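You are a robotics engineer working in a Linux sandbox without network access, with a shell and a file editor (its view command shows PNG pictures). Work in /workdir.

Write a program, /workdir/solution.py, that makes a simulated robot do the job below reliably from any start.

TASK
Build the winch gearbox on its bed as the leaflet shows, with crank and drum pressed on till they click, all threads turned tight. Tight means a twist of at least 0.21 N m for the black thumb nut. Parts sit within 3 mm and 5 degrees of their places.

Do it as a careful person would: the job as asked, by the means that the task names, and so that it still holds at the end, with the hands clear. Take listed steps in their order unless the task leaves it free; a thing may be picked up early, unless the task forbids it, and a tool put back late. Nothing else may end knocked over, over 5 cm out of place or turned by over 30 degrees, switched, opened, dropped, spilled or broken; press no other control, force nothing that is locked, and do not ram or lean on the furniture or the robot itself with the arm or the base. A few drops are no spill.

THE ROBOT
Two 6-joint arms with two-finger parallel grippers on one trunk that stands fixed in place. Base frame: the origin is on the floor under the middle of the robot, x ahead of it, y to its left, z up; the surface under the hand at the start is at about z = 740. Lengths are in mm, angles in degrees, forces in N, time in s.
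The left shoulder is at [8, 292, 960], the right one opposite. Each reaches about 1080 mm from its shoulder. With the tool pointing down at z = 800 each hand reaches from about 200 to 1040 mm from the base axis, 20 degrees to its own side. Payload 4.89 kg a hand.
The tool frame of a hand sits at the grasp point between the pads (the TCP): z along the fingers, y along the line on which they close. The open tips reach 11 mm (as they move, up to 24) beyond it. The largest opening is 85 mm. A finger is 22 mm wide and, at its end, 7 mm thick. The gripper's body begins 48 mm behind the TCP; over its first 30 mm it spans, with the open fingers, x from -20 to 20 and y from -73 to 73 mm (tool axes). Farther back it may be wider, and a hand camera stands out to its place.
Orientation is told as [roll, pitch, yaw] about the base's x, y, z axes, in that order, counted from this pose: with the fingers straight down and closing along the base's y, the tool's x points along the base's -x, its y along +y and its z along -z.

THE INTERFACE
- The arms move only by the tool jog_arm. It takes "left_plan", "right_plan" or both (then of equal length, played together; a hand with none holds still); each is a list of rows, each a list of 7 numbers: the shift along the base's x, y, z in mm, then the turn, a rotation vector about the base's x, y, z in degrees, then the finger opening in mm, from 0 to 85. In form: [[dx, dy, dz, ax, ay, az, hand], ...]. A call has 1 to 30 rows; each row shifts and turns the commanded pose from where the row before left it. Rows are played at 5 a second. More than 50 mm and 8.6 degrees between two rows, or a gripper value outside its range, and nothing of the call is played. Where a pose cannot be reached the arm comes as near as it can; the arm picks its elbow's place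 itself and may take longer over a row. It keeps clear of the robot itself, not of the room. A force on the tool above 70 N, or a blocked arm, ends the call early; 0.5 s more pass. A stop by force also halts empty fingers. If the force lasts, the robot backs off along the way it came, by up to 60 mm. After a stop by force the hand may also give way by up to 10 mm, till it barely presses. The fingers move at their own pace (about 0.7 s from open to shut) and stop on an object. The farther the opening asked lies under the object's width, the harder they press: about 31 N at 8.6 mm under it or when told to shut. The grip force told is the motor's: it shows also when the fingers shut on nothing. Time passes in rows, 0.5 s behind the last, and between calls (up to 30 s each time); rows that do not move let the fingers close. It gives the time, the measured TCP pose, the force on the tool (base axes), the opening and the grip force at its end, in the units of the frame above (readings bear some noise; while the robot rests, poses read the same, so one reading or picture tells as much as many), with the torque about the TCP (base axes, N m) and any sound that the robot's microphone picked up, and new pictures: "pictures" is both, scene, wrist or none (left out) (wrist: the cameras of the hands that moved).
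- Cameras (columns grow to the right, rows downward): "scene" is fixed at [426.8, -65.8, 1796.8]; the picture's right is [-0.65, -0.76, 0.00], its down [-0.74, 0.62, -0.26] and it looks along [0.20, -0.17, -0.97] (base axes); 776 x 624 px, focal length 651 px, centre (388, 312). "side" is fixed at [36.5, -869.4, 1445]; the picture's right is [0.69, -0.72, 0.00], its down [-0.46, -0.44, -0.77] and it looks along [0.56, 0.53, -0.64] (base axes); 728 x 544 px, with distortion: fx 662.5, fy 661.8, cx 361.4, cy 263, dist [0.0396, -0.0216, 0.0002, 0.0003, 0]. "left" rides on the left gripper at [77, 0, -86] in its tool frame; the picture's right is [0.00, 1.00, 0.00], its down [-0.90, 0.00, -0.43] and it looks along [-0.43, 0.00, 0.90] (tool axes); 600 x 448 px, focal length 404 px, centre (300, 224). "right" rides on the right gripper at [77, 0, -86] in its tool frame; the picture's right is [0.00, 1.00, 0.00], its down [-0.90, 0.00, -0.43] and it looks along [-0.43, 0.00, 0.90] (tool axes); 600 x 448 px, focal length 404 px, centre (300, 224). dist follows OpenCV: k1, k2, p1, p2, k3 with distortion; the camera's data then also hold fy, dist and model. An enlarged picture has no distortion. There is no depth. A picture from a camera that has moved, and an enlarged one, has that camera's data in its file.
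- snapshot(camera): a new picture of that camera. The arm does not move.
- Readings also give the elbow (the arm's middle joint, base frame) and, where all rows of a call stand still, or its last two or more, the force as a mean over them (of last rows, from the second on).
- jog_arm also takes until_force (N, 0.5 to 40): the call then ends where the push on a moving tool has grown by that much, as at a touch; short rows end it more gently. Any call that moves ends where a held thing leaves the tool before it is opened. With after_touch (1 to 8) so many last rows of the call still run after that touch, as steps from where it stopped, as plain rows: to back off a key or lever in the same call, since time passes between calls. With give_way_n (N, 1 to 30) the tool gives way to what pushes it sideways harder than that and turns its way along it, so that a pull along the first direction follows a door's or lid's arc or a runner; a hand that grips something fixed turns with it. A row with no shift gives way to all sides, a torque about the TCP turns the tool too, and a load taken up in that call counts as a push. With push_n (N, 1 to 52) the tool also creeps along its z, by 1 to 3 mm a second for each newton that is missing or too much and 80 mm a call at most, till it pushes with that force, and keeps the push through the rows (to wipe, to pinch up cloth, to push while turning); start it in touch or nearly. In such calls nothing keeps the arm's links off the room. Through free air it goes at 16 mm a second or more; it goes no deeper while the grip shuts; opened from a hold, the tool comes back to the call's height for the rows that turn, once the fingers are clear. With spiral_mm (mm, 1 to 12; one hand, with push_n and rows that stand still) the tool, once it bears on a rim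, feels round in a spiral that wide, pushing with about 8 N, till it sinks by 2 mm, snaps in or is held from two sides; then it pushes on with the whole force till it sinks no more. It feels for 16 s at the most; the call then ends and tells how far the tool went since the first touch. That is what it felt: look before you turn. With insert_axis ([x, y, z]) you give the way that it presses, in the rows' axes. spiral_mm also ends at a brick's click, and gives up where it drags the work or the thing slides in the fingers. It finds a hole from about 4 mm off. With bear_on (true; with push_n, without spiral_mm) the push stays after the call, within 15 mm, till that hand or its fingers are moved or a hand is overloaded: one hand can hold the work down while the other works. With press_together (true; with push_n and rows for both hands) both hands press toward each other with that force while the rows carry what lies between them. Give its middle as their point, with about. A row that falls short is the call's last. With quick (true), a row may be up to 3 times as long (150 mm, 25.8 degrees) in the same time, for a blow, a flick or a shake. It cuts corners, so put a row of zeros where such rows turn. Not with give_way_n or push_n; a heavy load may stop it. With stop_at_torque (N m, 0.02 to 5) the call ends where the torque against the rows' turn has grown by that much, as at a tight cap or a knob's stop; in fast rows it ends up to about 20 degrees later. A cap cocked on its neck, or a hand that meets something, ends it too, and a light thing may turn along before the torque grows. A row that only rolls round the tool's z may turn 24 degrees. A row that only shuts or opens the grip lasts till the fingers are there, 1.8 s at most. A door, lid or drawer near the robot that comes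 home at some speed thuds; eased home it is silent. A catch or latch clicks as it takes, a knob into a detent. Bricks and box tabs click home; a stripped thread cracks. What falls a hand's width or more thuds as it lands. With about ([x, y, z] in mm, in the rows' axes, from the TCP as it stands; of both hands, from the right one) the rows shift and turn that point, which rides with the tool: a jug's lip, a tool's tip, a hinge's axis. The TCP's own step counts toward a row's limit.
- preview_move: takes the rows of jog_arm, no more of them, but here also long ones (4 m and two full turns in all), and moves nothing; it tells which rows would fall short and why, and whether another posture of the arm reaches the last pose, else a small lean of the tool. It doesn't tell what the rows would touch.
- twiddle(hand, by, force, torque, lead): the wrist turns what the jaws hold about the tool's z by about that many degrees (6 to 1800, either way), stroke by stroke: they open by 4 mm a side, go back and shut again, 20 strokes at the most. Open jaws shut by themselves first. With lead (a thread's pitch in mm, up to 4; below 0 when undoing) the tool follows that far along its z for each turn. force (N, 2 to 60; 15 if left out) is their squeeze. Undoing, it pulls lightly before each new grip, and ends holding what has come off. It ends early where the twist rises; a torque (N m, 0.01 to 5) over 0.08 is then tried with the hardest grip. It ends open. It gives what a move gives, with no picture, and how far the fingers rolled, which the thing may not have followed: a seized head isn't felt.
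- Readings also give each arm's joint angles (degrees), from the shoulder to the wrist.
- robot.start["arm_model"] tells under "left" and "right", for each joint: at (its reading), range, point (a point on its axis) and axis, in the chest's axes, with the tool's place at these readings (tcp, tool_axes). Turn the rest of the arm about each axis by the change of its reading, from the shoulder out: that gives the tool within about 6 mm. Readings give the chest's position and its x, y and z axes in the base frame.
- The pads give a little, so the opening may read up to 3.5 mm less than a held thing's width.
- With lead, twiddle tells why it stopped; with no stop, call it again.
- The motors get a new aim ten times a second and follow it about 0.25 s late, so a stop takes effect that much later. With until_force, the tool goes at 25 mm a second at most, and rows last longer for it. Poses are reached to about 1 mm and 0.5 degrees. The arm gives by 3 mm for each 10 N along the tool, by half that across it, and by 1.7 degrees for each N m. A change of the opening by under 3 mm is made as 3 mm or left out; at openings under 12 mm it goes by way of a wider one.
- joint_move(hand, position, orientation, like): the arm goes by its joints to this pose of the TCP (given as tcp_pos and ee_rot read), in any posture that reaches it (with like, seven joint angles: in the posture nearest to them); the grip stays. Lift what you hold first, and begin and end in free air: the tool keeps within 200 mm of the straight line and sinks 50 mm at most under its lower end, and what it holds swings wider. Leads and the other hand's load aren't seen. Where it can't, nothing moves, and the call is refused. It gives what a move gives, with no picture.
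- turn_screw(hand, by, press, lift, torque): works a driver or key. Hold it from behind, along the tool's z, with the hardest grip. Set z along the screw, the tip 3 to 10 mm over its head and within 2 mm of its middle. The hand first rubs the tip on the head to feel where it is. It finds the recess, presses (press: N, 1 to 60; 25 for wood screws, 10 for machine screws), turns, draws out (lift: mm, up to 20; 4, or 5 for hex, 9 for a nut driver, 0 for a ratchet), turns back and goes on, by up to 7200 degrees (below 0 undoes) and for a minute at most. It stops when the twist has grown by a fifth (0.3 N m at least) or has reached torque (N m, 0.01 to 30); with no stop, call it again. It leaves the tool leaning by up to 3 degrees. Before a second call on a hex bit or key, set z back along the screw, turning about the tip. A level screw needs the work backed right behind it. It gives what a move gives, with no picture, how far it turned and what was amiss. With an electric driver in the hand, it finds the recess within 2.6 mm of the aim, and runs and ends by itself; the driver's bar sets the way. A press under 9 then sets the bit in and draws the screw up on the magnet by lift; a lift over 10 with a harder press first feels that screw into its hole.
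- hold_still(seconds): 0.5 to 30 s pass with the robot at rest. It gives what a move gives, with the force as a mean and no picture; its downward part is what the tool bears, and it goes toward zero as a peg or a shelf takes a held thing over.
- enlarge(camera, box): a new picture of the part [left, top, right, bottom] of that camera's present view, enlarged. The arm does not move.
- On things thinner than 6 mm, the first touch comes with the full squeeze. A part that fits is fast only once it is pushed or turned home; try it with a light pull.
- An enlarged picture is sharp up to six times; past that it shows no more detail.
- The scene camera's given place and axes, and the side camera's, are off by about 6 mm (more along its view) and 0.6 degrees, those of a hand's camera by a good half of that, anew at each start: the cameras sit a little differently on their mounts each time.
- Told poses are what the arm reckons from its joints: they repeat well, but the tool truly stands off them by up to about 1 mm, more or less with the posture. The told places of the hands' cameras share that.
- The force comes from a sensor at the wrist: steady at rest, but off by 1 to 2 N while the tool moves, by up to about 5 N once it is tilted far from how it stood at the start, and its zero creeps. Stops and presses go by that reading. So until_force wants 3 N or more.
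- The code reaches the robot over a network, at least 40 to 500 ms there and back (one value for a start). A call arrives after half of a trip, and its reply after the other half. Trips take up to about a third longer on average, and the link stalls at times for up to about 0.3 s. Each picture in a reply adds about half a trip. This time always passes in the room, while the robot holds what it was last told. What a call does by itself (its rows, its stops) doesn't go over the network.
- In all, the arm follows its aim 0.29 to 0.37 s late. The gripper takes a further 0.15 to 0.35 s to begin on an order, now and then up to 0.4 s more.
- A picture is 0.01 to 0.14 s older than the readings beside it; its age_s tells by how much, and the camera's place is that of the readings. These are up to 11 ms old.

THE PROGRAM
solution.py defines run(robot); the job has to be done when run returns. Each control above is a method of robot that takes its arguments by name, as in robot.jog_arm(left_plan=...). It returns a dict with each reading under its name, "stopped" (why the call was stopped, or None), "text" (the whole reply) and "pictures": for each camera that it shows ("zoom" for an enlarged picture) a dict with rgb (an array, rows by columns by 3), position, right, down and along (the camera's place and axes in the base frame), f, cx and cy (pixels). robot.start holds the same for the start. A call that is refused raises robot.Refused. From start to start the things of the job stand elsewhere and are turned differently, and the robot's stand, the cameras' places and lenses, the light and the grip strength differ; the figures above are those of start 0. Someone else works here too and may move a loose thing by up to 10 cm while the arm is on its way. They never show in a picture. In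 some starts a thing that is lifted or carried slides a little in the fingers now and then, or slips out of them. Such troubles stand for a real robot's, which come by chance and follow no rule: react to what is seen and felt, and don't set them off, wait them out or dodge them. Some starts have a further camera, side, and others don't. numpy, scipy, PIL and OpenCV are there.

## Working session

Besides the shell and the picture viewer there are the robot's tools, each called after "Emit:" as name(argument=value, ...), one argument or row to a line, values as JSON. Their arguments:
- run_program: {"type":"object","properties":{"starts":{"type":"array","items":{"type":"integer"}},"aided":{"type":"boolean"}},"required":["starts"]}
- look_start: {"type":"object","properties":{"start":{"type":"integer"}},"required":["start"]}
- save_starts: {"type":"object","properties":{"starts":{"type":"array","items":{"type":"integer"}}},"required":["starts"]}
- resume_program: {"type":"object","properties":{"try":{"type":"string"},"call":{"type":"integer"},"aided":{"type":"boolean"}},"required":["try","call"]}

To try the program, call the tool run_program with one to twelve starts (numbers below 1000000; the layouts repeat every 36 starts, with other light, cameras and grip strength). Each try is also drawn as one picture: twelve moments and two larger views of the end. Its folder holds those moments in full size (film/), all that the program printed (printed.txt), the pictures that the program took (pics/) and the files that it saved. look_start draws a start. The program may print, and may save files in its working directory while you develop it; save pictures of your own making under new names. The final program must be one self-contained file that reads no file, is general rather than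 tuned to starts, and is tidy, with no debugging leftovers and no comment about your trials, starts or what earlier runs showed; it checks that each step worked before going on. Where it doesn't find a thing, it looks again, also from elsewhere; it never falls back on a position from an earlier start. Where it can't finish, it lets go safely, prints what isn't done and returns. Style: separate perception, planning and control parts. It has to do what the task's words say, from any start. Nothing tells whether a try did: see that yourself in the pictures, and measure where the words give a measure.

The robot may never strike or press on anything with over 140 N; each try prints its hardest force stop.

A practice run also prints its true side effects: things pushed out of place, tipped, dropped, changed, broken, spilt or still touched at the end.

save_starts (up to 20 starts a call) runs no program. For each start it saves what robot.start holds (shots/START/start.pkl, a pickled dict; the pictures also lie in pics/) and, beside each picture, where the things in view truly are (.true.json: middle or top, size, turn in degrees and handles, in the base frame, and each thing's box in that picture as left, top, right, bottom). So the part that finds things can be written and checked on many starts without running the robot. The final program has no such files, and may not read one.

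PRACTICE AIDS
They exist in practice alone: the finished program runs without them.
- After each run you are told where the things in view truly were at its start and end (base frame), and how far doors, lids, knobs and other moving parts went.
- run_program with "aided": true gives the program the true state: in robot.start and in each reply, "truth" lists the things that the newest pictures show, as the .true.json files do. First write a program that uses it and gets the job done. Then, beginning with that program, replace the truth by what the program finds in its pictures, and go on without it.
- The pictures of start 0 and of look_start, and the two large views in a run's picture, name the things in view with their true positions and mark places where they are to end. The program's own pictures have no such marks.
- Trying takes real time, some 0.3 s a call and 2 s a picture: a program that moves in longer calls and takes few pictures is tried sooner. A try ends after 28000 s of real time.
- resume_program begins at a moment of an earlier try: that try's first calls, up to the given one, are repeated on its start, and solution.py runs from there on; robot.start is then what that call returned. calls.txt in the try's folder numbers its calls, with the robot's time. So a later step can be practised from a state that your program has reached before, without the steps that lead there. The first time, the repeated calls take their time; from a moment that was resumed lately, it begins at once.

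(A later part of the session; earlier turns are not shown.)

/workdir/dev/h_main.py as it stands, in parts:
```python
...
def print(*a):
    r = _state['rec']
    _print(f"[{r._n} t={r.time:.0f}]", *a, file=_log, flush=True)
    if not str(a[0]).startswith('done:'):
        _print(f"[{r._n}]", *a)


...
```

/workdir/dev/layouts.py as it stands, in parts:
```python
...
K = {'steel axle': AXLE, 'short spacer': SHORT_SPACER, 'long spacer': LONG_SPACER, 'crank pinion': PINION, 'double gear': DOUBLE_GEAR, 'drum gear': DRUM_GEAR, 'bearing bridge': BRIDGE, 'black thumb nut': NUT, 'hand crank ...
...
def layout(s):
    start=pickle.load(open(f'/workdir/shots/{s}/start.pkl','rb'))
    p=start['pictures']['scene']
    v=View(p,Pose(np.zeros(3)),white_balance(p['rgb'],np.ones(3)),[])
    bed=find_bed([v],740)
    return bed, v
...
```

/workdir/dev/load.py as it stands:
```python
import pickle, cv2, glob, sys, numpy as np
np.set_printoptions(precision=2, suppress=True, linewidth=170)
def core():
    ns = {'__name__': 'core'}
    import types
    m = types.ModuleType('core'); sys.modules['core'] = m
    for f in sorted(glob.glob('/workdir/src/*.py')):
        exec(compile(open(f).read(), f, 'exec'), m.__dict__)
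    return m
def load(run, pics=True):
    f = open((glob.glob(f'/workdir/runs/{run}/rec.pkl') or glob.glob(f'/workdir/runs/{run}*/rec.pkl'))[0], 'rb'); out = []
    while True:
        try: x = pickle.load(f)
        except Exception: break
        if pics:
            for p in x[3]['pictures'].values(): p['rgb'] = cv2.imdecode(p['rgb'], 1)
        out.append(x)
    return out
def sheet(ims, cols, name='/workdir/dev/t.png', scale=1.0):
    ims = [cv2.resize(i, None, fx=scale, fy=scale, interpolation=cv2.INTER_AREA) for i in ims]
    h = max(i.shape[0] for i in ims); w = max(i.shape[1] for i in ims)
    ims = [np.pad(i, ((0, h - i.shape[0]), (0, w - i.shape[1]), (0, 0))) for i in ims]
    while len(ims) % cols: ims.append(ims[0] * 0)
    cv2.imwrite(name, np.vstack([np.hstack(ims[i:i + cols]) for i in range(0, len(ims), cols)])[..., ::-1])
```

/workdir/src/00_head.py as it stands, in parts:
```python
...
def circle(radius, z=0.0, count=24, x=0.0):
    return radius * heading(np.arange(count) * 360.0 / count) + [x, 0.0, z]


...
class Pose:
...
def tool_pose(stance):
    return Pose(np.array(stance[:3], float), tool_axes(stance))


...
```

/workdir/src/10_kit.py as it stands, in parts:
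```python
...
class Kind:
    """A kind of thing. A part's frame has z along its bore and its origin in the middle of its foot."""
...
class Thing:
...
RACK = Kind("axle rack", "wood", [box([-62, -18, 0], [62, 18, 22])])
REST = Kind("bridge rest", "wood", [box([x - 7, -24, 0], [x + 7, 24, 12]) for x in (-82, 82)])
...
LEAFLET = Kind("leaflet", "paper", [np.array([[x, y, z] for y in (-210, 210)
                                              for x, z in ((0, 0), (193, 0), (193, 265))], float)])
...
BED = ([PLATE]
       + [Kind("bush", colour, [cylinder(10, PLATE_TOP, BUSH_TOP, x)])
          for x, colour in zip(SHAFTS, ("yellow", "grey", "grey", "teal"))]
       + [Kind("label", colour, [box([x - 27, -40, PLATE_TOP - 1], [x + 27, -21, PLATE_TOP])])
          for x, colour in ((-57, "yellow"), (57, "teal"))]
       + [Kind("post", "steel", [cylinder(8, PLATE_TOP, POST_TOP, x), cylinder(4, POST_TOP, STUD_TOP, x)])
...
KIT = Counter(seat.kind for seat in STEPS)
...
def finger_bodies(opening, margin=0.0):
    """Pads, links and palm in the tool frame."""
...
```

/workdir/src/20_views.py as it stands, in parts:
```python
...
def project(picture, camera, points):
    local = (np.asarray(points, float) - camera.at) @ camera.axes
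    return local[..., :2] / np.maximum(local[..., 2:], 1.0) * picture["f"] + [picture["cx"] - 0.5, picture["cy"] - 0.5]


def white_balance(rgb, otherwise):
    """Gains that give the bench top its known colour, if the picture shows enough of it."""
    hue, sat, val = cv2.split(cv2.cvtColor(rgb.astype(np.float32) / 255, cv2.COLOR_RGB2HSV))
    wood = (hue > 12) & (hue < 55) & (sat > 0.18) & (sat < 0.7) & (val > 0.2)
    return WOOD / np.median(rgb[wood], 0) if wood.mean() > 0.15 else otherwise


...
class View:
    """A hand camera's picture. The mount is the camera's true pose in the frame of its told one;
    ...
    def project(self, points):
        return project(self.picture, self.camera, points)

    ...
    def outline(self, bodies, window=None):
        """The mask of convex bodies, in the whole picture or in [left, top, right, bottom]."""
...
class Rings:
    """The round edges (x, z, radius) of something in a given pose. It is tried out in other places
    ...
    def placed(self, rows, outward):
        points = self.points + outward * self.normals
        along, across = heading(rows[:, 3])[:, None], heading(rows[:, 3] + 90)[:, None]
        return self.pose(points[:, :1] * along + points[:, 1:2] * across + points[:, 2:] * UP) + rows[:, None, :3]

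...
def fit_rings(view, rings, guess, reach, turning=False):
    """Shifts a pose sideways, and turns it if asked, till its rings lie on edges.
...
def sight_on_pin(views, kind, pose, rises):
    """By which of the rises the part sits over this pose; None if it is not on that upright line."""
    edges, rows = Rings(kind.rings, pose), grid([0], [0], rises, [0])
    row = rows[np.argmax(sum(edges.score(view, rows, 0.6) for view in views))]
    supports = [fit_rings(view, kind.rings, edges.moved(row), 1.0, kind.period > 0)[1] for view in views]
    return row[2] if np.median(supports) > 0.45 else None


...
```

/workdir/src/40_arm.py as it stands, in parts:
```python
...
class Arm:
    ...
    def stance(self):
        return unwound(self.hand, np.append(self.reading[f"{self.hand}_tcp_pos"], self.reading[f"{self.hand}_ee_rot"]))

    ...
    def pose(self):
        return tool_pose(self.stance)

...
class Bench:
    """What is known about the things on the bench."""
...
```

Emit:
run_program(
  starts=[0,1,5,6,8,11,12,14,15,16,18,26],
  aided=true,
)

```text
start 0: the program ran to its end; ended at 510 s after 242 calls; force stops 0; side effects: gb axle0 on the floor; picture: runs/014_start0/film.png
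truly, at the start (base frame, mm): steel axle middle [592.0, -49.0, 775.0], turned -119.0 degrees; steel axle middle [577.0, -75.0, 775.0], turned -119.0 degrees; steel axle middle [563.0, -102.0, 775.0], turned -119.0 degrees; steel axle middle [549.0, -128.0, 775.0], turned -119.0 degrees; short spacer middle [490.0, -681.0, 745.0], turned 144.0 degrees; long spacer middle [570.0, -562.0, 750.0], turned -104.0 degrees; crank pinion middle [823.0, -28.0, 767.0], turned -109.0 degrees; double gear middle [481.0, -205.0, 749.0], turned 157.0 degrees; double gear middle [773.0, -129.0, 749.0], turned -67.0 degrees; drum gear middle [743.0, -32.0, 757.0], turned -10.0 degrees; bearing bridge middle [768.0, -388.0, 756.0], turned -96.0 degrees; black thumb nut middle [501.0, -624.0, 747.0], turned -153.0 degrees; black thumb nut middle [692.0, -736.0, 747.0], turned -21.0 degrees; hand crank middle [518.0, -423.0, 760.0], turned 123.0 degrees; string drum middle [787.0, -590.0, 754.0], turned 1.0 degrees; red thumb nut middle [717.0, 210.0, 855.0], turned -90.0 degrees
truly, at the end (base frame, mm): steel axle middle [213.0, -392.0, 4.0], turned -130.0 degrees; steel axle middle [632.0, -369.0, 782.0], turned -119.0 degrees; steel axle middle [632.0, -331.0, 782.0], turned -120.0 degrees; steel axle middle [632.0, -293.0, 782.0], turned -119.0 degrees; short spacer middle [490.0, -681.0, 745.0], turned 144.0 degrees; long spacer middle [570.0, -562.0, 750.0], turned -104.0 degrees; crank pinion middle [823.0, -28.0, 767.0], turned -109.0 degrees; double gear middle [481.0, -205.0, 749.0], turned 157.0 degrees; double gear middle [773.0, -129.0, 749.0], turned -67.0 degrees; drum gear middle [743.0, -32.0, 757.0], turned -10.0 degrees; bearing bridge middle [768.0, -388.0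, 756.0], turned -96.0 degrees; black thumb nut middle [501.0, -624.0, 747.0], turned -153.0 degrees; black thumb nut middle [692.0, -736.0, 747.0], turned -21.0 degrees; hand crank middle [518.0, -423.0, 760.0], turned 123.0 degrees; string drum middle [787.0, -590.0, 754.0], turned 1.0 degrees; red thumb nut middle [717.0, 430.0, 855.0], turned -90.0 degrees
[92] axle 4: stopped in row 16 (right hand): the held thing left the tool; the commanded pose is now the measured one
[119] axle 4: it is no longer where it was seen
[125] axle 4: it is no longer where it was seen
[151] axle 4: it is no longer where it was seen
[157] axle 4: it is no longer where it was seen
[183] axle 4: it is no longer where it was seen
[189] axle 4: it is no longer where it was seen
[215] axle 4: it is no longer where it was seen
[241] axle 4: it is no longer where it was seen
[241] gave up on the axle 4. Not done: axle 4, short spacer, long spacer, crank pinion, first double gear, second double gear, drum gear, bridge, thumb nut 1, thumb nut 2, drum, crank
[242] end, 12 to do, cpu 64, t 510

start 1: the program ran to its end; ended at 1193 s after 465 calls; force stops 0; side effects: none; picture: runs/014_start1/film.png
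truly, at the start (base frame, mm): steel axle middle [598.0, 32.0, 775.0], turned -82.0 degrees; steel axle middle [602.0, 2.0, 775.0], turned -82.0 degrees; steel axle middle [606.0, -27.0, 775.0], turned -82.0 degrees; steel axle middle [610.0, -57.0, 775.0], turned -82.0 degrees; short spacer middle [635.0, -524.0, 745.0], turned 129.0 degrees; long spacer middle [508.0, -379.0, 750.0], turned 139.0 degrees; crank pinion middle [720.0, -133.0, 767.0], turned 105.0 degrees; double gear middle [431.0, -40.0, 749.0], turned -68.0 degrees; double gear middle [529.0, -114.0, 749.0], turned 95.0 degrees; drum gear middle [760.0, -11.0, 757.0], turned -109.0 degrees; bearing bridge middle [792.0, -210.0, 756.0], turned -84.0 degrees; black thumb nut middle [737.0, -378.0, 747.0], turned 117.0 degrees; black thumb nut middle [535.0, -593.0, 747.0], turned 77.0 degrees; hand crank middle [546.0, -240.0, 760.0], turned -23.0 degrees; string drum middle [491.0, -498.0, 754.0], turned -101.0 degrees; axle block middle [604.0, -12.0, 751.0], turned -82.0 degrees
truly, at the end (base frame, mm): steel axle middle [632.0, -307.0, 782.0], turned -90.0 degrees; steel axle middle [632.0, -269.0, 782.0], turned -90.0 degrees; steel axle middle [632.0, -231.0, 782.0], turned -89.0 degrees; steel axle middle [632.0, -192.0, 782.0], turned -90.0 degrees; short spacer middle [632.0, -269.0, 775.0], turned 128.0 degrees; long spacer middle [632.0, -307.0, 780.0], turned 138.0 degrees; crank pinion middle [632.0, -193.0, 798.0], turned 108.0 degrees; double gear middle [632.0, -231.0, 779.0], turned -66.0 degrees; double gear middle [632.0, -269.0, 789.0], turned 95.0 degrees; drum gear middle [633.0, -307.0, 807.0], turned -109.0 degrees; bearing bridge middle [632.0, -250.0, 805.0], turned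 -90.0 degrees; black thumb nut middle [632.0, -358.0, 816.0], turned 101.0 degrees; black thumb nut middle [632.0, -142.0, 816.0], turned 53.0 degrees; hand crank middle [632.0, -211.0, 834.0], turned -90.0 degrees; string drum middle [633.0, -307.0, 825.0], turned -102.0 degrees; wheel guard middle [717.0, 420.0, 844.0], turned -90.0 degrees
[256] crank: it is not on its seat
[282] crank: it is no longer where it was seen
[308] crank: it is no longer where it was seen
[334] crank: it is no longer where it was seen
[360] crank: it is no longer where it was seen
[386] crank: it is no longer where it was seen
[412] crank: it is no longer where it was seen
[438] crank: it is no longer where it was seen
[464] crank: it is no longer where it was seen
[464] gave up on the crank. Not done: crank
[465] end, 1 to do, cpu 58, t 1193

start 5: the program ran to its end; ended at 338 s after 154 calls; force stops 0; side effects: none; picture: runs/014_start5/film.png
truly, at the start (base frame, mm): steel axle middle [852.0, 30.0, 775.0], turned -90.0 degrees; steel axle middle [852.0, 0.0, 775.0], turned -90.0 degrees; steel axle middle [852.0, -30.0, 775.0], turned -90.0 degrees; steel axle middle [852.0, -60.0, 775.0], turned -90.0 degrees; short spacer middle [956.0, -589.0, 745.0], turned 46.0 degrees; long spacer middle [762.0, -149.0, 750.0], turned -158.0 degrees; crank pinion middle [799.0, 150.0, 767.0], turned 9.0 degrees; double gear middle [784.0, 39.0, 749.0], turned 89.0 degrees; double gear middle [982.0, -32.0, 749.0], turned 95.0 degrees; drum gear middle [762.0, -76.0, 757.0], turned -132.0 degrees; bearing bridge middle [1000.0, -238.0, 756.0], turned -96.0 degrees; black thumb nut middle [962.0, -647.0, 747.0], turned -155.0 degrees; black thumb nut middle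 [799.0, -429.0, 747.0], turned 57.0 degrees; hand crank middle [820.0, -279.0, 760.0], turned 17.0 degrees; string drum middle [892.0, -502.0, 754.0], turned 75.0 degrees
truly, at the end (base frame, mm): steel axle middle [882.0, -307.0, 782.0], turned -90.0 degrees; steel axle middle [882.0, -269.0, 782.0], turned -90.0 degrees; steel axle middle [882.0, -231.0, 782.0], turned -90.0 degrees; steel axle middle [882.0, -192.0, 782.0], turned -89.0 degrees; short spacer middle [831.0, -334.0, 748.0], turned -96.0 degrees; long spacer middle [762.0, -149.0, 750.0], turned -158.0 degrees; crank pinion middle [799.0, 150.0, 767.0], turned 9.0 degrees; double gear middle [784.0, 39.0, 749.0], turned 89.0 degrees; double gear middle [982.0, -32.0, 749.0], turned 95.0 degrees; drum gear middle [762.0, -76.0, 757.0], turned -132.0 degrees; bearing bridge middle [1000.0, -238.0, 756.0], turned -96.0 degrees; black thumb nut middle [962.0, -647.0, 747.0], turned -155.0 degrees; black thumb nut middle [799.0, -429.0, 747.0], turned 57.0 degrees; hand crank middle [820.0, -279.0, 760.0], turned 17.0 degrees; string drum middle [892.0, -502.0, 754.0], turned 75.0 degrees
[104] short spacer: stopped in row 26 (right hand): the held thing left the tool; the commanded pose is now the measured one
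[111] short spacer: it is no longer where it was seen
[117] short spacer: it is no longer where it was seen
[123] short spacer: it is no longer where it was seen
[129] short spacer: it is no longer where it was seen
[135] short spacer: it is no longer where it was seen
[141] short spacer: it is no longer where it was seen
[147] short spacer: it is no longer where it was seen
[153] short spacer: it is no longer where it was seen
[153] gave up on the short spacer. Not done: short spacer, long spacer, crank pinion, first double gear, second double gear, drum gear, bridge, thumb nut 1, thumb nut 2, drum, crank
[154] end, 11 to do, cpu 30, t 338

start 6: the program ran to its end; ended at 914 s after 277 calls; force stops 0; side effects: none; picture: runs/014_start6/film.png
truly, at the start (base frame, mm): steel axle middle [574.0, 58.0, 775.0], turned -117.0 degrees; steel axle middle [560.0, 32.0, 775.0], turned -117.0 degrees; steel axle middle [547.0, 5.0, 775.0], turned -117.0 degrees; steel axle middle [533.0, -22.0, 775.0], turned -117.0 degrees; short spacer middle [497.0, -546.0, 745.0], turned -10.0 degrees; long spacer middle [702.0, -363.0, 750.0], turned -15.0 degrees; crank pinion middle [445.0, -13.0, 767.0], turned -142.0 degrees; double gear middle [342.0, -38.0, 749.0], turned 176.0 degrees; double gear middle [405.0, -280.0, 749.0], turned 76.0 degrees; drum gear middle [779.0, 26.0, 757.0], turned -28.0 degrees; bearing bridge middle [630.0, -318.0, 756.0], turned -100.0 degrees; black thumb nut middle [646.0, -528.0, 747.0], turned 34.0 degrees; black thumb nut middle [677.0, -599.0, 747.0], turned 82.0 degrees; hand crank middle [419.0, -609.0, 760.0], turned -27.0 degrees; string drum middle [303.0, -350.0, 754.0], turned 153.0 degrees; gearbox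 leaflet middle [861.0, -317.0, 873.0], turned -92.0 degrees
truly, at the end (base frame, mm): steel axle middle [532.0, -307.0, 782.0], turned -120.0 degrees; steel axle middle [533.0, -269.0, 782.0], turned -124.0 degrees; steel axle middle [532.0, -231.0, 782.0], turned -123.0 degrees; steel axle middle [532.0, -193.0, 782.0], turned -120.0 degrees; short spacer middle [532.0, -269.0, 775.0], turned -7.0 degrees; long spacer middle [532.0, -307.0, 780.0], turned -14.0 degrees; crank pinion middle [532.0, -193.0, 797.0], turned -123.0 degrees; double gear middle [533.0, -269.0, 789.0], turned 177.0 degrees; double gear middle [532.0, -230.0, 779.0], turned 71.0 degrees; drum gear middle [533.0, -307.0, 807.0], turned -28.0 degrees; bearing bridge middle [533.0, -249.0, 805.0], turned -90.0 degrees; black thumb nut middle [532.0, -142.0, 816.0], turned 9.0 degrees; black thumb nut middle [532.0, -358.0, 816.0], turned 55.0 degrees; hand crank middle [532.0, -203.0, 831.0], turned -91.0 degrees; string drum middle [533.0, -307.0, 825.0], turned -177.0 degrees; wheel guard middle [617.0, 420.0, 844.0], turned -90.0 degrees
[170] drum gear: the fingers did not close on it
[277] end, 0 to do, cpu 35, t 914

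start 8: the program ran to its end; ended at 752 s after 277 calls; force stops 0; side effects: none; picture: runs/014_start8/film.png
truly, at the start (base frame, mm): steel axle middle [734.0, -9.0, 775.0], turned -84.0 degrees; steel axle middle [737.0, -39.0, 775.0], turned -84.0 degrees; steel axle middle [740.0, -68.0, 775.0], turned -84.0 degrees; steel axle middle [744.0, -98.0, 775.0], turned -84.0 degrees; short spacer middle [808.0, -485.0, 745.0], turned -125.0 degrees; long spacer middle [738.0, -575.0, 750.0], turned -135.0 degrees; crank pinion middle [825.0, -65.0, 767.0], turned 138.0 degrees; double gear middle [944.0, -9.0, 749.0], turned 116.0 degrees; double gear middle [1015.0, 98.0, 749.0], turned 88.0 degrees; drum gear middle [661.0, 30.0, 757.0], turned 24.0 degrees; bearing bridge middle [974.0, -193.0, 756.0], turned -86.0 degrees; black thumb nut middle [673.0, -145.0, 747.0], turned 131.0 degrees; black thumb nut middle [681.0, -358.0, 747.0], turned -61.0 degrees; hand crank middle [736.0, -352.0, 760.0], turned 88.0 degrees; string drum middle [959.0, -448.0, 754.0], turned 31.0 degrees; axle block middle [739.0, -54.0, 751.0], turned -84.0 degrees
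truly, at the end (base frame, mm): steel axle middle [832.0, -307.0, 782.0], turned -89.0 degrees; steel axle middle [832.0, -269.0, 782.0], turned -89.0 degrees; steel axle middle [832.0, -231.0, 782.0], turned -78.0 degrees; steel axle middle [832.0, -192.0, 782.0], turned -89.0 degrees; short spacer middle [832.0, -269.0, 775.0], turned -124.0 degrees; long spacer middle [832.0, -307.0, 780.0], turned -136.0 degrees; crank pinion middle [832.0, -192.0, 797.0], turned 171.0 degrees; double gear middle [832.0, -230.0, 779.0], turned 162.0 degrees; double gear middle [832.0, -268.0, 789.0], turned 86.0 degrees; drum gear middle [832.0, -307.0, 807.0], turned 24.0 degrees; bearing bridge middle [832.0, -249.0, 805.0], turned -90.0 degrees; black thumb nut middle [673.0, -145.0, 747.0], turned 131.0 degrees; black thumb nut middle [832.0, -142.0, 816.0], turned -81.0 degrees; hand crank middle [736.0, -352.0, 760.0], turned 88.0 degrees; string drum middle [959.0, -448.0, 754.0], turned 31.0 degrees
[140] first double gear: no free way for the right hand
[209] bridge: no free way for the right hand
[222] bridge: the fingers did not close on it
[276] thumb nut 2: no way to take the thumb nut
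[276] thumb nut 2: no way to take the thumb nut
[276] thumb nut 2: no way to take the thumb nut
[276] thumb nut 2: no way to take the thumb nut
[276] thumb nut 2: no way to take the thumb nut
[276] thumb nut 2: no way to take the thumb nut
[276] thumb nut 2: no way to take the thumb nut
[276] thumb nut 2: no way to take the thumb nut
[276] thumb nut 2: no way to take the thumb nut
[276] gave up on the thumb nut 2. Not done: thumb nut 2, drum, crank
[277] end, 3 to do, cpu 48, t 752

start 11: the program ran to its end; ended at 298 s after 135 calls; force stops 0; side effects: none; picture: runs/014_start11/film.png
truly, at the start (base frame, mm): steel axle middle [792.0, -69.0, 775.0], turned -86.0 degrees; steel axle middle [794.0, -99.0, 775.0], turned -86.0 degrees; steel axle middle [796.0, -129.0, 775.0], turned -86.0 degrees; steel axle middle [798.0, -159.0, 775.0], turned -86.0 degrees; short spacer middle [893.0, -414.0, 745.0], turned -82.0 degrees; long spacer middle [816.0, -641.0, 750.0], turned 173.0 degrees; crank pinion middle [982.0, -125.0, 767.0], turned 122.0 degrees; double gear middle [691.0, -328.0, 749.0], turned -68.0 degrees; double gear middle [878.0, -147.0, 749.0], turned 131.0 degrees; drum gear middle [867.0, -55.0, 757.0], turned -175.0 degrees; bearing bridge middle [954.0, -300.0, 756.0], turned -90.0 degrees; black thumb nut middle [705.0, -593.0, 747.0], turned -103.0 degrees; black thumb nut middle [930.0, -507.0, 747.0], turned 160.0 degrees; hand crank middle [878.0, -589.0, 760.0], turned -133.0 degrees; string drum middle [655.0, -524.0, 754.0], turned 23.0 degrees; red thumb nut middle [917.0, 210.0, 855.0], turned -90.0 degrees
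truly, at the end (base frame, mm): steel axle middle [784.0, -68.0, 775.0], turned -83.0 degrees; steel axle middle [787.0, -99.0, 775.0], turned -88.0 degrees; steel axle middle [796.0, -156.0, 766.0], turned -174.0 degrees; steel axle middle [832.0, -292.0, 782.0], turned -89.0 degrees; short spacer middle [893.0, -414.0, 745.0], turned -82.0 degrees; long spacer middle [816.0, -641.0, 750.0], turned 173.0 degrees; crank pinion middle [982.0, -125.0, 767.0], turned 122.0 degrees; double gear middle [691.0, -328.0, 749.0], turned -68.0 degrees; double gear middle [878.0, -147.0, 749.0], turned 131.0 degrees; drum gear middle [867.0, -55.0, 757.0], turned -175.0 degrees; bearing bridge middle [954.0, -300.0, 756.0], turned -90.0 degrees; black thumb nut middle [705.0, -593.0, 747.0], turned -103.0 degrees; black thumb nut middle [930.0, -507.0, 747.0], turned 160.0 degrees; hand crank middle [878.0, -589.0, 760.0], turned -133.0 degrees; string drum middle [655.0, -524.0, 754.0], turned 23.0 degrees
[79] axle 2: it does not go on to its seat
[92] axle 2: the fingers did not close on it
[98] axle 2: it is no longer where it was seen
[104] axle 2: it is no longer where it was seen
[110] axle 2: it is no longer where it was seen
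[116] axle 2: it is no longer where it was seen
[122] axle 2: it is no longer where it was seen
[128] axle 2: it is no longer where it was seen
[134] axle 2: it is no longer where it was seen
[134] gave up on the axle 2. Not done: axle 2, axle 3, axle 4, short spacer, long spacer, crank pinion, first double gear, second double gear, drum gear, bridge, thumb nut 1, thumb nut 2, drum, crank
[135] end, 14 to do, cpu 42, t 298

start 12: the program ran to its end; ended at 573 s after 237 calls; force stops 0; side effects: none; picture: runs/014_start12/film.png
truly, at the start (base frame, mm): steel axle middle [840.0, 77.0, 775.0], turned -97.0 degrees; steel axle middle [836.0, 47.0, 775.0], turned -97.0 degrees; steel axle middle [833.0, 17.0, 775.0], turned -97.0 degrees; steel axle middle [829.0, -13.0, 775.0], turned -97.0 degrees; short spacer middle [723.0, -461.0, 745.0], turned -110.0 degrees; long spacer middle [1038.0, -621.0, 750.0], turned 7.0 degrees; crank pinion middle [794.0, -83.0, 767.0], turned -131.0 degrees; double gear middle [909.0, -27.0, 749.0], turned 81.0 degrees; double gear middle [1042.0, -98.0, 749.0], turned -128.0 degrees; drum gear middle [675.0, -86.0, 757.0], turned -87.0 degrees; bearing bridge middle [1000.0, -298.0, 756.0], turned -94.0 degrees; black thumb nut middle [811.0, -254.0, 747.0], turned 14.0 degrees; black thumb nut middle [790.0, -352.0, 747.0], turned -165.0 degrees; hand crank middle [924.0, -554.0, 760.0], turned -81.0 degrees; string drum middle [775.0, -628.0, 754.0], turned -13.0 degrees; axle block middle [835.0, 32.0, 751.0], turned -97.0 degrees
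truly, at the end (base frame, mm): steel axle middle [882.0, -307.0, 782.0], turned -91.0 degrees; steel axle middle [882.0, -269.0, 782.0], turned -89.0 degrees; steel axle middle [883.0, -230.0, 782.0], turned -78.0 degrees; steel axle middle [882.0, -192.0, 782.0], turned -89.0 degrees; short spacer middle [882.0, -269.0, 775.0], turned -111.0 degrees; long spacer middle [882.0, -307.0, 780.0], turned -38.0 degrees; crank pinion middle [882.0, -192.0, 797.0], turned -108.0 degrees; double gear middle [883.0, -231.0, 779.0], turned 86.0 degrees; double gear middle [882.0, -269.0, 789.0], turned -128.0 degrees; drum gear middle [882.0, -307.0, 807.0], turned -86.0 degrees; bearing bridge middle [1000.0, -298.0, 756.0], turned -94.0 degrees; black thumb nut middle [811.0, -254.0, 747.0], turned 14.0 degrees; black thumb nut middle [790.0, -352.0, 747.0], turned -165.0 degrees; hand crank middle [924.0, -554.0, 760.0], turned -81.0 degrees; string drum middle [775.0, -628.0, 754.0], turned -13.0 degrees
[236] bridge: no way to take the bridge
[236] bridge: no way to take the bridge
[236] bridge: no way to take the bridge
[236] bridge: no way to take the bridge
[236] bridge: no way to take the bridge
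[236] bridge: no way to take the bridge
[236] bridge: no way to take the bridge
[236] bridge: no way to take the bridge
[236] bridge: no way to take the bridge
[236] gave up on the bridge. Not done: bridge, thumb nut 1, thumb nut 2, drum, crank
[237] end, 5 to do, cpu 37, t 573

start 14: the program ran to its end; ended at 719 s after 341 calls; force stops 0; side effects: none; picture: runs/014_start14/film.png
truly, at the start (base frame, mm): steel axle middle [751.0, -48.0, 775.0], turned -115.0 degrees; steel axle middle [739.0, -75.0, 775.0], turned -115.0 degrees; steel axle middle [726.0, -103.0, 775.0], turned -115.0 degrees; steel axle middle [713.0, -130.0, 775.0], turned -115.0 degrees; short spacer middle [1012.0, -333.0, 745.0], turned -107.0 degrees; long spacer middle [1074.0, -541.0, 750.0], turned -94.0 degrees; crank pinion middle [717.0, -266.0, 767.0], turned -25.0 degrees; double gear middle [591.0, 23.0, 749.0], turned -80.0 degrees; double gear middle [989.0, -105.0, 749.0], turned -136.0 degrees; drum gear middle [1021.0, 120.0, 757.0], turned -114.0 degrees; bearing bridge middle [950.0, -301.0, 756.0], turned -83.0 degrees; black thumb nut middle [800.0, -485.0, 747.0], turned -12.0 degrees; black thumb nut middle [677.0, -454.0, 747.0], turned -36.0 degrees; hand crank middle [687.0, -532.0, 760.0], turned -24.0 degrees; string drum middle [870.0, -449.0, 754.0], turned 160.0 degrees; axle block middle [732.0, -89.0, 751.0], turned -115.0 degrees
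truly, at the end (base frame, mm): steel axle middle [832.0, -307.0, 782.0], turned -120.0 degrees; steel axle middle [832.0, -269.0, 782.0], turned -120.0 degrees; steel axle middle [832.0, -231.0, 782.0], turned -101.0 degrees; steel axle middle [832.0, -193.0, 782.0], turned -120.0 degrees; short spacer middle [832.0, -269.0, 775.0], turned -95.0 degrees; long spacer middle [832.0, -307.0, 780.0], turned -80.0 degrees; crank pinion middle [832.0, -192.0, 797.0], turned -42.0 degrees; double gear middle [832.0, -231.0, 779.0], turned -75.0 degrees; double gear middle [992.0, -111.0, 749.0], turned -136.0 degrees; drum gear middle [1021.0, 120.0, 757.0], turned -114.0 degrees; bearing bridge middle [950.0, -301.0, 756.0], turned -83.0 degrees; black thumb nut middle [800.0, -485.0, 747.0], turned -12.0 degrees; black thumb nut middle [677.0, -454.0, 747.0], turned -36.0 degrees; hand crank middle [687.0, -532.0, 760.0], turned -24.0 degrees; string drum middle [870.0, -449.0, 754.0], turned 160.0 degrees
[164] first double gear: it is not on its seat
[193] first double gear: no free way for the right hand
[203] first double gear: no free way for the right hand
[213] first double gear: no free way for the right hand
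[243] first double gear: no free way for the right hand
[266] first double gear: it does not go on to its seat
[277] first double gear: no free way for the right hand
[308] first double gear: it does not go on to its seat
[333] first double gear: it does not go on to its seat
[340] gave up on the first double gear. Not done: first double gear, second double gear, drum gear, bridge, thumb nut 1, thumb nut 2, drum, crank
[341] end, 8 to do, cpu 36, t 719

start 15: the program ran to its end; ended at 837 s after 382 calls; force stops 0; side effects: none; picture: runs/014_start15/film.png
truly, at the start (base frame, mm): steel axle middle [477.0, 10.0, 775.0], turned -84.0 degrees; steel axle middle [480.0, -20.0, 775.0], turned -84.0 degrees; steel axle middle [484.0, -50.0, 775.0], turned -84.0 degrees; steel axle middle [487.0, -80.0, 775.0], turned -84.0 degrees; short spacer middle [499.0, -132.0, 745.0], turned -178.0 degrees; long spacer middle [504.0, -216.0, 750.0], turned -104.0 degrees; crank pinion middle [760.0, 53.0, 767.0], turned 6.0 degrees; double gear middle [658.0, 4.0, 749.0], turned 154.0 degrees; double gear middle [764.0, -56.0, 749.0], turned -30.0 degrees; drum gear middle [691.0, 99.0, 757.0], turned -69.0 degrees; bearing bridge middle [785.0, -253.0, 756.0], turned -83.0 degrees; black thumb nut middle [621.0, -442.0, 747.0], turned -156.0 degrees; black thumb nut middle [716.0, -453.0, 747.0], turned 82.0 degrees; hand crank middle [565.0, -195.0, 760.0], turned -175.0 degrees; string drum middle [904.0, -567.0, 754.0], turned -38.0 degrees; red thumb nut middle [717.0, 310.0, 855.0], turned -90.0 degrees
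truly, at the end (base frame, mm): steel axle middle [632.0, -307.0, 782.0], turned -90.0 degrees; steel axle middle [632.0, -269.0, 782.0], turned -89.0 degrees; steel axle middle [632.0, -231.0, 782.0], turned -103.0 degrees; steel axle middle [632.0, -193.0, 782.0], turned -89.0 degrees; short spacer middle [632.0, -269.0, 775.0], turned -178.0 degrees; long spacer middle [632.0, -307.0, 780.0], turned -104.0 degrees; crank pinion middle [632.0, -193.0, 797.0], turned 2.0 degrees; double gear middle [632.0, -231.0, 779.0], turned 152.0 degrees; double gear middle [765.0, -55.0, 749.0], turned -28.0 degrees; drum gear middle [691.0, 99.0, 757.0], turned -69.0 degrees; bearing bridge middle [785.0, -253.0, 756.0], turned -83.0 degrees; black thumb nut middle [621.0, -442.0, 747.0], turned -156.0 degrees; black thumb nut middle [716.0, -453.0, 747.0], turned 82.0 degrees; hand crank middle [565.0, -195.0, 760.0], turned -175.0 degrees; string drum middle [904.0, -567.0, 754.0], turned -38.0 degrees; red thumb nut middle [717.0, 530.0, 855.0], turned -90.0 degrees
[127] crank pinion: the fingers did not close on it
[163] first double gear: it is not on its seat
[205] first double gear: it does not go on to its seat
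[229] first double gear: it does not go on to its seat
[253] first double gear: it does not go on to its seat
[277] first double gear: it does not go on to its seat
[302] first double gear: it does not go on to its seat
[327] first double gear: it does not go on to its seat
[351] first double gear: it does not go on to its seat
[375] first double gear: it does not go on to its seat
[381] gave up on the first double gear. Not done: first double gear, second double gear, drum gear, bridge, thumb nut 1, thumb nut 2, drum, crank
[382] end, 8 to do, cpu 34, t 837

start 16: the program ran to its end; ended at 990 s after 326 calls; force stops 0; side effects: none; picture: runs/014_start16/film.png
truly, at the start (base frame, mm): steel axle middle [701.0, 73.0, 775.0], turned -75.0 degrees; steel axle middle [709.0, 44.0, 775.0], turned -75.0 degrees; steel axle middle [717.0, 15.0, 775.0], turned -75.0 degrees; steel axle middle [725.0, -14.0, 775.0], turned -75.0 degrees; short spacer middle [788.0, -420.0, 745.0], turned -37.0 degrees; long spacer middle [812.0, -549.0, 750.0], turned 51.0 degrees; crank pinion middle [631.0, -289.0, 767.0], turned -27.0 degrees; double gear middle [564.0, 40.0, 749.0], turned 29.0 degrees; double gear middle [824.0, -85.0, 749.0], turned 34.0 degrees; drum gear middle [800.0, 66.0, 757.0], turned -129.0 degrees; bearing bridge middle [894.0, -234.0, 756.0], turned -90.0 degrees; black thumb nut middle [739.0, -424.0, 747.0], turned 97.0 degrees; black thumb nut middle [798.0, -501.0, 747.0], turned -66.0 degrees; hand crank middle [827.0, -309.0, 760.0], turned 3.0 degrees; string drum middle [626.0, -487.0, 754.0], turned 122.0 degrees; red thumb nut middle [817.0, 310.0, 855.0], turned -90.0 degrees
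truly, at the end (base frame, mm): steel axle middle [732.0, -307.0, 782.0], turned -74.0 degrees; steel axle middle [732.0, -269.0, 782.0], turned -79.0 degrees; steel axle middle [732.0, -231.0, 782.0], turned -70.0 degrees; steel axle middle [732.0, -193.0, 782.0], turned -78.0 degrees; short spacer middle [732.0, -269.0, 775.0], turned -59.0 degrees; long spacer middle [732.0, -307.0, 780.0], turned 57.0 degrees; crank pinion middle [732.0, -193.0, 798.0], turned 0.0 degrees; double gear middle [732.0, -231.0, 779.0], turned 29.0 degrees; double gear middle [731.0, -269.0, 789.0], turned 25.0 degrees; drum gear middle [733.0, -307.0, 807.0], turned -124.0 degrees; bearing bridge middle [732.0, -250.0, 805.0], turned -90.0 degrees; black thumb nut middle [732.0, -142.0, 816.0], turned 70.0 degrees; black thumb nut middle [732.0, -358.0, 816.0], turned -92.0 degrees; hand crank middle [732.0, -203.0, 831.0], turned -90.0 degrees; string drum middle [733.0, -307.0, 825.0], turned 135.0 degrees
[251] drum: it does not go on to its seat
[275] drum: it does not go on to its seat
[326] end, 0 to do, cpu 34, t 990

start 18: the program ran to its end; ended at 1435 s after 525 calls; force stops 0; side effects: none; picture: runs/014_start18/film.png
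truly, at the start (base frame, mm): steel axle middle [732.0, 10.0, 775.0], turned -73.0 degrees; steel axle middle [740.0, -18.0, 775.0], turned -73.0 degrees; steel axle middle [749.0, -47.0, 775.0], turned -73.0 degrees; steel axle middle [758.0, -76.0, 775.0], turned -73.0 degrees; short spacer middle [927.0, -381.0, 745.0], turned -168.0 degrees; long spacer middle [1080.0, -568.0, 750.0], turned 104.0 degrees; crank pinion middle [875.0, -5.0, 767.0], turned -175.0 degrees; double gear middle [947.0, -42.0, 749.0], turned 11.0 degrees; double gear middle [640.0, -188.0, 749.0], turned 128.0 degrees; drum gear middle [1069.0, 93.0, 757.0], turned -35.0 degrees; bearing bridge middle [944.0, -216.0, 756.0], turned -77.0 degrees; black thumb nut middle [727.0, -414.0, 747.0], turned 171.0 degrees; black thumb nut middle [839.0, -603.0, 747.0], turned 175.0 degrees; hand crank middle [674.0, -460.0, 760.0], turned 115.0 degrees; string drum middle [709.0, -306.0, 754.0], turned -64.0 degrees; axle block middle [745.0, -33.0, 751.0], turned -73.0 degrees
truly, at the end (base frame, mm): steel axle middle [833.0, -307.0, 782.0], turned -78.0 degrees; steel axle middle [832.0, -269.0, 782.0], turned -78.0 degrees; steel axle middle [832.0, -231.0, 782.0], turned -79.0 degrees; steel axle middle [832.0, -192.0, 782.0], turned -76.0 degrees; short spacer middle [832.0, -269.0, 775.0], turned -163.0 degrees; long spacer middle [833.0, -307.0, 780.0], turned 101.0 degrees; crank pinion middle [832.0, -192.0, 798.0], turned -85.0 degrees; double gear middle [832.0, -269.0, 789.0], turned 58.0 degrees; double gear middle [832.0, -231.0, 779.0], turned 83.0 degrees; drum gear middle [833.0, -307.0, 807.0], turned -34.0 degrees; bearing bridge middle [833.0, -250.0, 805.0],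 turned -90.0 degrees; black thumb nut middle [832.0, -142.0, 816.0], turned 148.0 degrees; black thumb nut middle [832.0, -358.0, 816.0], turned 153.0 degrees; hand crank middle [833.0, -210.0, 834.0], turned -90.0 degrees; string drum middle [833.0, -307.0, 825.0], turned -64.0 degrees
[316] crank: it is not on its seat
[342] crank: it is no longer where it was seen
[368] crank: it is no longer where it was seen
[394] crank: it is no longer where it was seen
[420] crank: it is no longer where it was seen
[446] crank: it is no longer where it was seen
[472] crank: it is no longer where it was seen
[498] crank: it is no longer where it was seen
[524] crank: it is no longer where it was seen
[524] gave up on the crank. Not done: crank
[525] end, 1 to do, cpu 62, t 1435

start 26: the program ran to its end; ended at 423 s after 212 calls; force stops 0; side effects: none; picture: runs/014_start26/film.png
truly, at the start (base frame, mm): steel axle middle [722.0, 72.0, 775.0], turned -58.0 degrees; steel axle middle [738.0, 47.0, 775.0], turned -58.0 degrees; steel axle middle [754.0, 21.0, 775.0], turned -58.0 degrees; steel axle middle [770.0, -4.0, 775.0], turned -58.0 degrees; short spacer middle [759.0, -462.0, 745.0], turned 13.0 degrees; long spacer middle [637.0, -161.0, 750.0], turned 70.0 degrees; crank pinion middle [636.0, 78.0, 767.0], turned -116.0 degrees; double gear middle [533.0, -114.0, 749.0], turned 127.0 degrees; double gear middle [890.0, -39.0, 749.0], turned -2.0 degrees; drum gear middle [922.0, 117.0, 757.0], turned 21.0 degrees; bearing bridge middle [827.0, -282.0, 756.0], turned -89.0 degrees; black thumb nut middle [842.0, -464.0, 747.0], turned 104.0 degrees; black thumb nut middle [699.0, -448.0, 747.0], turned 5.0 degrees; hand crank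 middle [1025.0, -444.0, 760.0], turned 87.0 degrees; string drum middle [553.0, -326.0, 754.0], turned 74.0 degrees; axle block middle [746.0, 34.0, 751.0], turned -58.0 degrees
truly, at the end (base frame, mm): steel axle middle [732.0, -307.0, 782.0], turned -57.0 degrees; steel axle middle [732.0, -269.0, 782.0], turned -58.0 degrees; steel axle middle [732.0, -193.0, 782.0], turned -57.0 degrees; steel axle middle [731.0, -231.0, 782.0], turned -58.0 degrees; short spacer middle [732.0, -269.0, 775.0], turned 10.0 degrees; long spacer middle [732.0, -307.0, 780.0], turned 68.0 degrees; crank pinion middle [732.0, -193.0, 797.0], turned -124.0 degrees; double gear middle [731.0, -231.0, 779.0], turned 126.0 degrees; double gear middle [731.0, -269.0, 789.0], turned -1.0 degrees; drum gear middle [921.0, 118.0, 757.0], turned 22.0 degrees; bearing bridge middle [827.0, -282.0, 756.0], turned -89.0 degrees; black thumb nut middle [842.0, -464.0, 747.0], turned 104.0 degrees; black thumb nut middle [699.0, -448.0, 747.0], turned 5.0 degrees; hand crank middle [1025.0, -444.0, 760.0], turned 87.0 degrees; string drum middle [553.0, -326.0, 754.0], turned 74.0 degrees; scrap tub middle [782.0, 205.0, 757.0], turned -90.0 degrees
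[103] short spacer: the fingers did not close on it
[157] crank pinion: stopped in row 13 (right hand): the held thing left the tool; the commanded pose is now the measured one
[211] drum gear: no free way for the right hand
[212] drum gear: no drum gear is found
[212] drum gear: no drum gear is found
[212] drum gear: no drum gear is found
[212] drum gear: no drum gear is found
[212] drum gear: no drum gear is found
[212] drum gear: no drum gear is found
[212] drum gear: no drum gear is found
[212] drum gear: no drum gear is found
[212] gave up on the drum gear. Not done: drum gear, bridge, thumb nut 1, thumb nut 2, drum, crank
[212] the hands are not parked: no free way for the right hand
[212] end, 6 to do, cpu 47, t 422
```

```bash
cd /workdir && cat > dev/replay.py <<'E'
from layouts import *
KN={k.name:k for k in list(KIT)+[RACK,REST,LEAFLET]}
def bench_at(note):
    b=Bench(bed=Pose(*note['bed'])); bed=iter(BED)
    for name in ('fixed','loose','fitted','missing'):
        for kn,col,bodies,at,ax in note[name]:
            k=KN.get(kn) or (Kind(kn,col,bodies) if bodies else next(bed))
            getattr(b,name).append(Thing(k,Pose(at,ax)))
    return b
def reading_before(R,n):
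    while R[n][1]=='enlarge': n-=1
    return R[n][3]
def tool_at(R,n,h):
    r=reading_before(R,n); return tool_pose(np.append(r[h+'_tcp_pos'],r[h+'_ee_rot'])), r[h+'_width']
def view_at(R,n):
    _,name,g,r,note=R[n]; h=g['camera']; p=r['pictures']['zoom']
    if p['rgb'].ndim<3: p['rgb']=cv2.imdecode(p['rgb'],1)
    tool,w=tool_at(R,n,h); a=note['arms'][h]
    return View(p,Pose(a[0],a[1]),white_balance(p['rgb'],a[2]),[tool(b) for b in finger_bodies(w,0.5)])
def draw(v,things=(),rings=True,text='',size=None):
    im=v.picture['rgb'].copy()
    for t,col in things:
        if t.kind.rings and rings:
            for p in v.project(Rings(t.kind.rings,t.pose).placed(np.zeros((1,4)),0)[0]): cv2.circle(im,(int(p[0]*16),int(p[1]*16)),14,col,-1,cv2.LINE_AA,4)
        else:
            for cnt in cv2.findContours(v.outline(t.bodies()),cv2.RETR_LIST,cv2.CHAIN_APPROX_NONE)[0]: cv2.polylines(im,[cnt],True,col,1)
    if size: im=cv2.resize(im,None,fx=size/im.shape[1],fy=size/im.shape[1],interpolation=cv2.INTER_AREA)
    cv2.putText(im,text,(4,16),0,0.55,(255,255,0),2)
    return im
def truth_at(R,n,kind=None):
    return [t for t in R[n][3].get('truth') or [] if kind is None or K.get(t['name']) is kind]
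def pics(R,key=''): return [n for n,name,g,r,note in R if name=='enlarge' and key in '>'.join(note['stack'])]
E
cd dev; python3 - <<'E'
from replay import *
ims=[]
for run,ns in (('014_start1',(245,256)),('014_start18',(305,316)),('014_start14',(152,164)),('014_start15',(152,163))):
    R=load(run,False)
    for n in [n for n in pics(R,'height_on_pin') if ns[0]<=n<=ns[1]][-4:]:
        b=bench_at(R[n][4]); t=b.fitted[-1]; v=view_at(R,n)
        print(run,n,t.kind.name,t.pose.at,round(t.pose.yaw),[(x['centre'],x['yaw'],x['tilt'],x['foot_top_z']) for x in truth_at(R,n,t.kind)], sight_on_pin([v],t.kind,t.pose,np.arange(-3,22,.5)), round(fit_rings(v,t.kind.rings,t.pose,1.0,t.kind.period>0)[1],2), v.shape)
        ims.append(draw(v,[(t,(255,0,0))],text=f'{run} {n}',size=480))
sheet(ims,4)
E
```

```text
014_start1 249 crank [ 631.76 -193.93  811.62] -90 [([632.0, -211.0, 834.0], -90.0, 27, [806.0, 862.0])] 12.5 0.43 (448, 600)
014_start1 251 crank [ 631.76 -193.93  811.62] -90 [([632.0, -211.0, 834.0], -90.0, 27, [806.0, 862.0])] None 0.28 (448, 600)
014_start1 253 crank [ 631.76 -193.93  811.62] -90 [([632.0, -211.0, 834.0], -90.0, 27, [806.0, 862.0])] None 0.17 (448, 600)
014_start1 256 crank [ 631.76 -193.93  811.62] -90 [([632.0, -211.0, 834.0], -90.0, 27, [806.0, 862.0])] None 0.36 (448, 600)
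014_start18 309 crank [ 833.12 -192.63  811.66] -90 [([833.0, -210.0, 834.0], -90.0, 26, [806.0, 862.0])] None 0.19 (448, 600)
014_start18 311 crank [ 833.12 -192.63  811.66] -90 [([833.0, -210.0, 834.0], -90.0, 26, [806.0, 862.0])] None 0.35 (448, 600)
014_start18 313 crank [ 833.12 -192.63  811.66] -90 [([833.0, -210.0, 834.0], -90.0, 26, [806.0, 862.0])] None 0.24 (448, 600)
014_start18 316 crank [ 833.12 -192.63  811.66] -90 [([833.0, -210.0, 834.0], -90.0, 26, [806.0, 862.0])] None 0.33 (448, 600)
014_start14 157 double gear [ 831.93 -230.61  769.66] 0 [([833.0, -231.0, 779.0], -80.0, 0, [770.0, 789.0]), ([989.0, -105.0, 749.0], -136.0, 0, [740.0, 759.0])] None 0.69 (448, 600)
014_start14 159 double gear [ 831.93 -230.61  769.66] 0 [([833.0, -231.0, 779.0], -80.0, 0, [770.0, 789.0]), ([989.0, -105.0, 749.0], -136.0, 0, [740.0, 759.0])] 1.0 0.74 (448, 600)
014_start14 161 double gear [ 831.93 -230.61  769.66] 0 [([833.0, -231.0, 779.0], -80.0, 0, [770.0, 789.0]), ([989.0, -105.0, 749.0], -136.0, 0, [740.0, 759.0])] None 0.7 (448, 600)
014_start14 164 double gear [ 831.93 -230.61  769.66] 0 [([833.0, -231.0, 779.0], -80.0, 0, [770.0, 789.0]), ([989.0, -105.0, 749.0], -136.0, 0, [740.0, 759.0])] None 0.72 (448, 600)
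014_start15 156 double gear [ 631.75 -230.32  770.12] 0 [([632.0, -231.0, 779.0], 154.0, 0, [770.0, 789.0]), ([764.0, -56.0, 749.0], -30.0, 0, [740.0, 759.0])] None 0.72 (448, 600)
014_start15 158 double gear [ 631.75 -230.32  770.12] 0 [([632.0, -231.0, 779.0], 154.0, 0, [770.0, 789.0]), ([764.0, -56.0, 749.0], -30.0, 0, [740.0, 759.0])] 0.0 0.74 (448, 600)
014_start15 160 double gear [ 631.75 -230.32  770.12] 0 [([632.0, -231.0, 779.0], 154.0, 0, [770.0, 789.0]), ([764.0, -56.0, 749.0], -30.0, 0, [740.0, 759.0])] None 0.76 (448, 600)
014_start15 163 double gear [ 631.75 -230.32  770.12] 0 [([632.0, -231.0, 779.0], 154.0, 0, [770.0, 789.0]), ([764.0, -56.0, 749.0], -30.0, 0, [740.0, 759.0])] -0.5 0.68 (448, 600)
```

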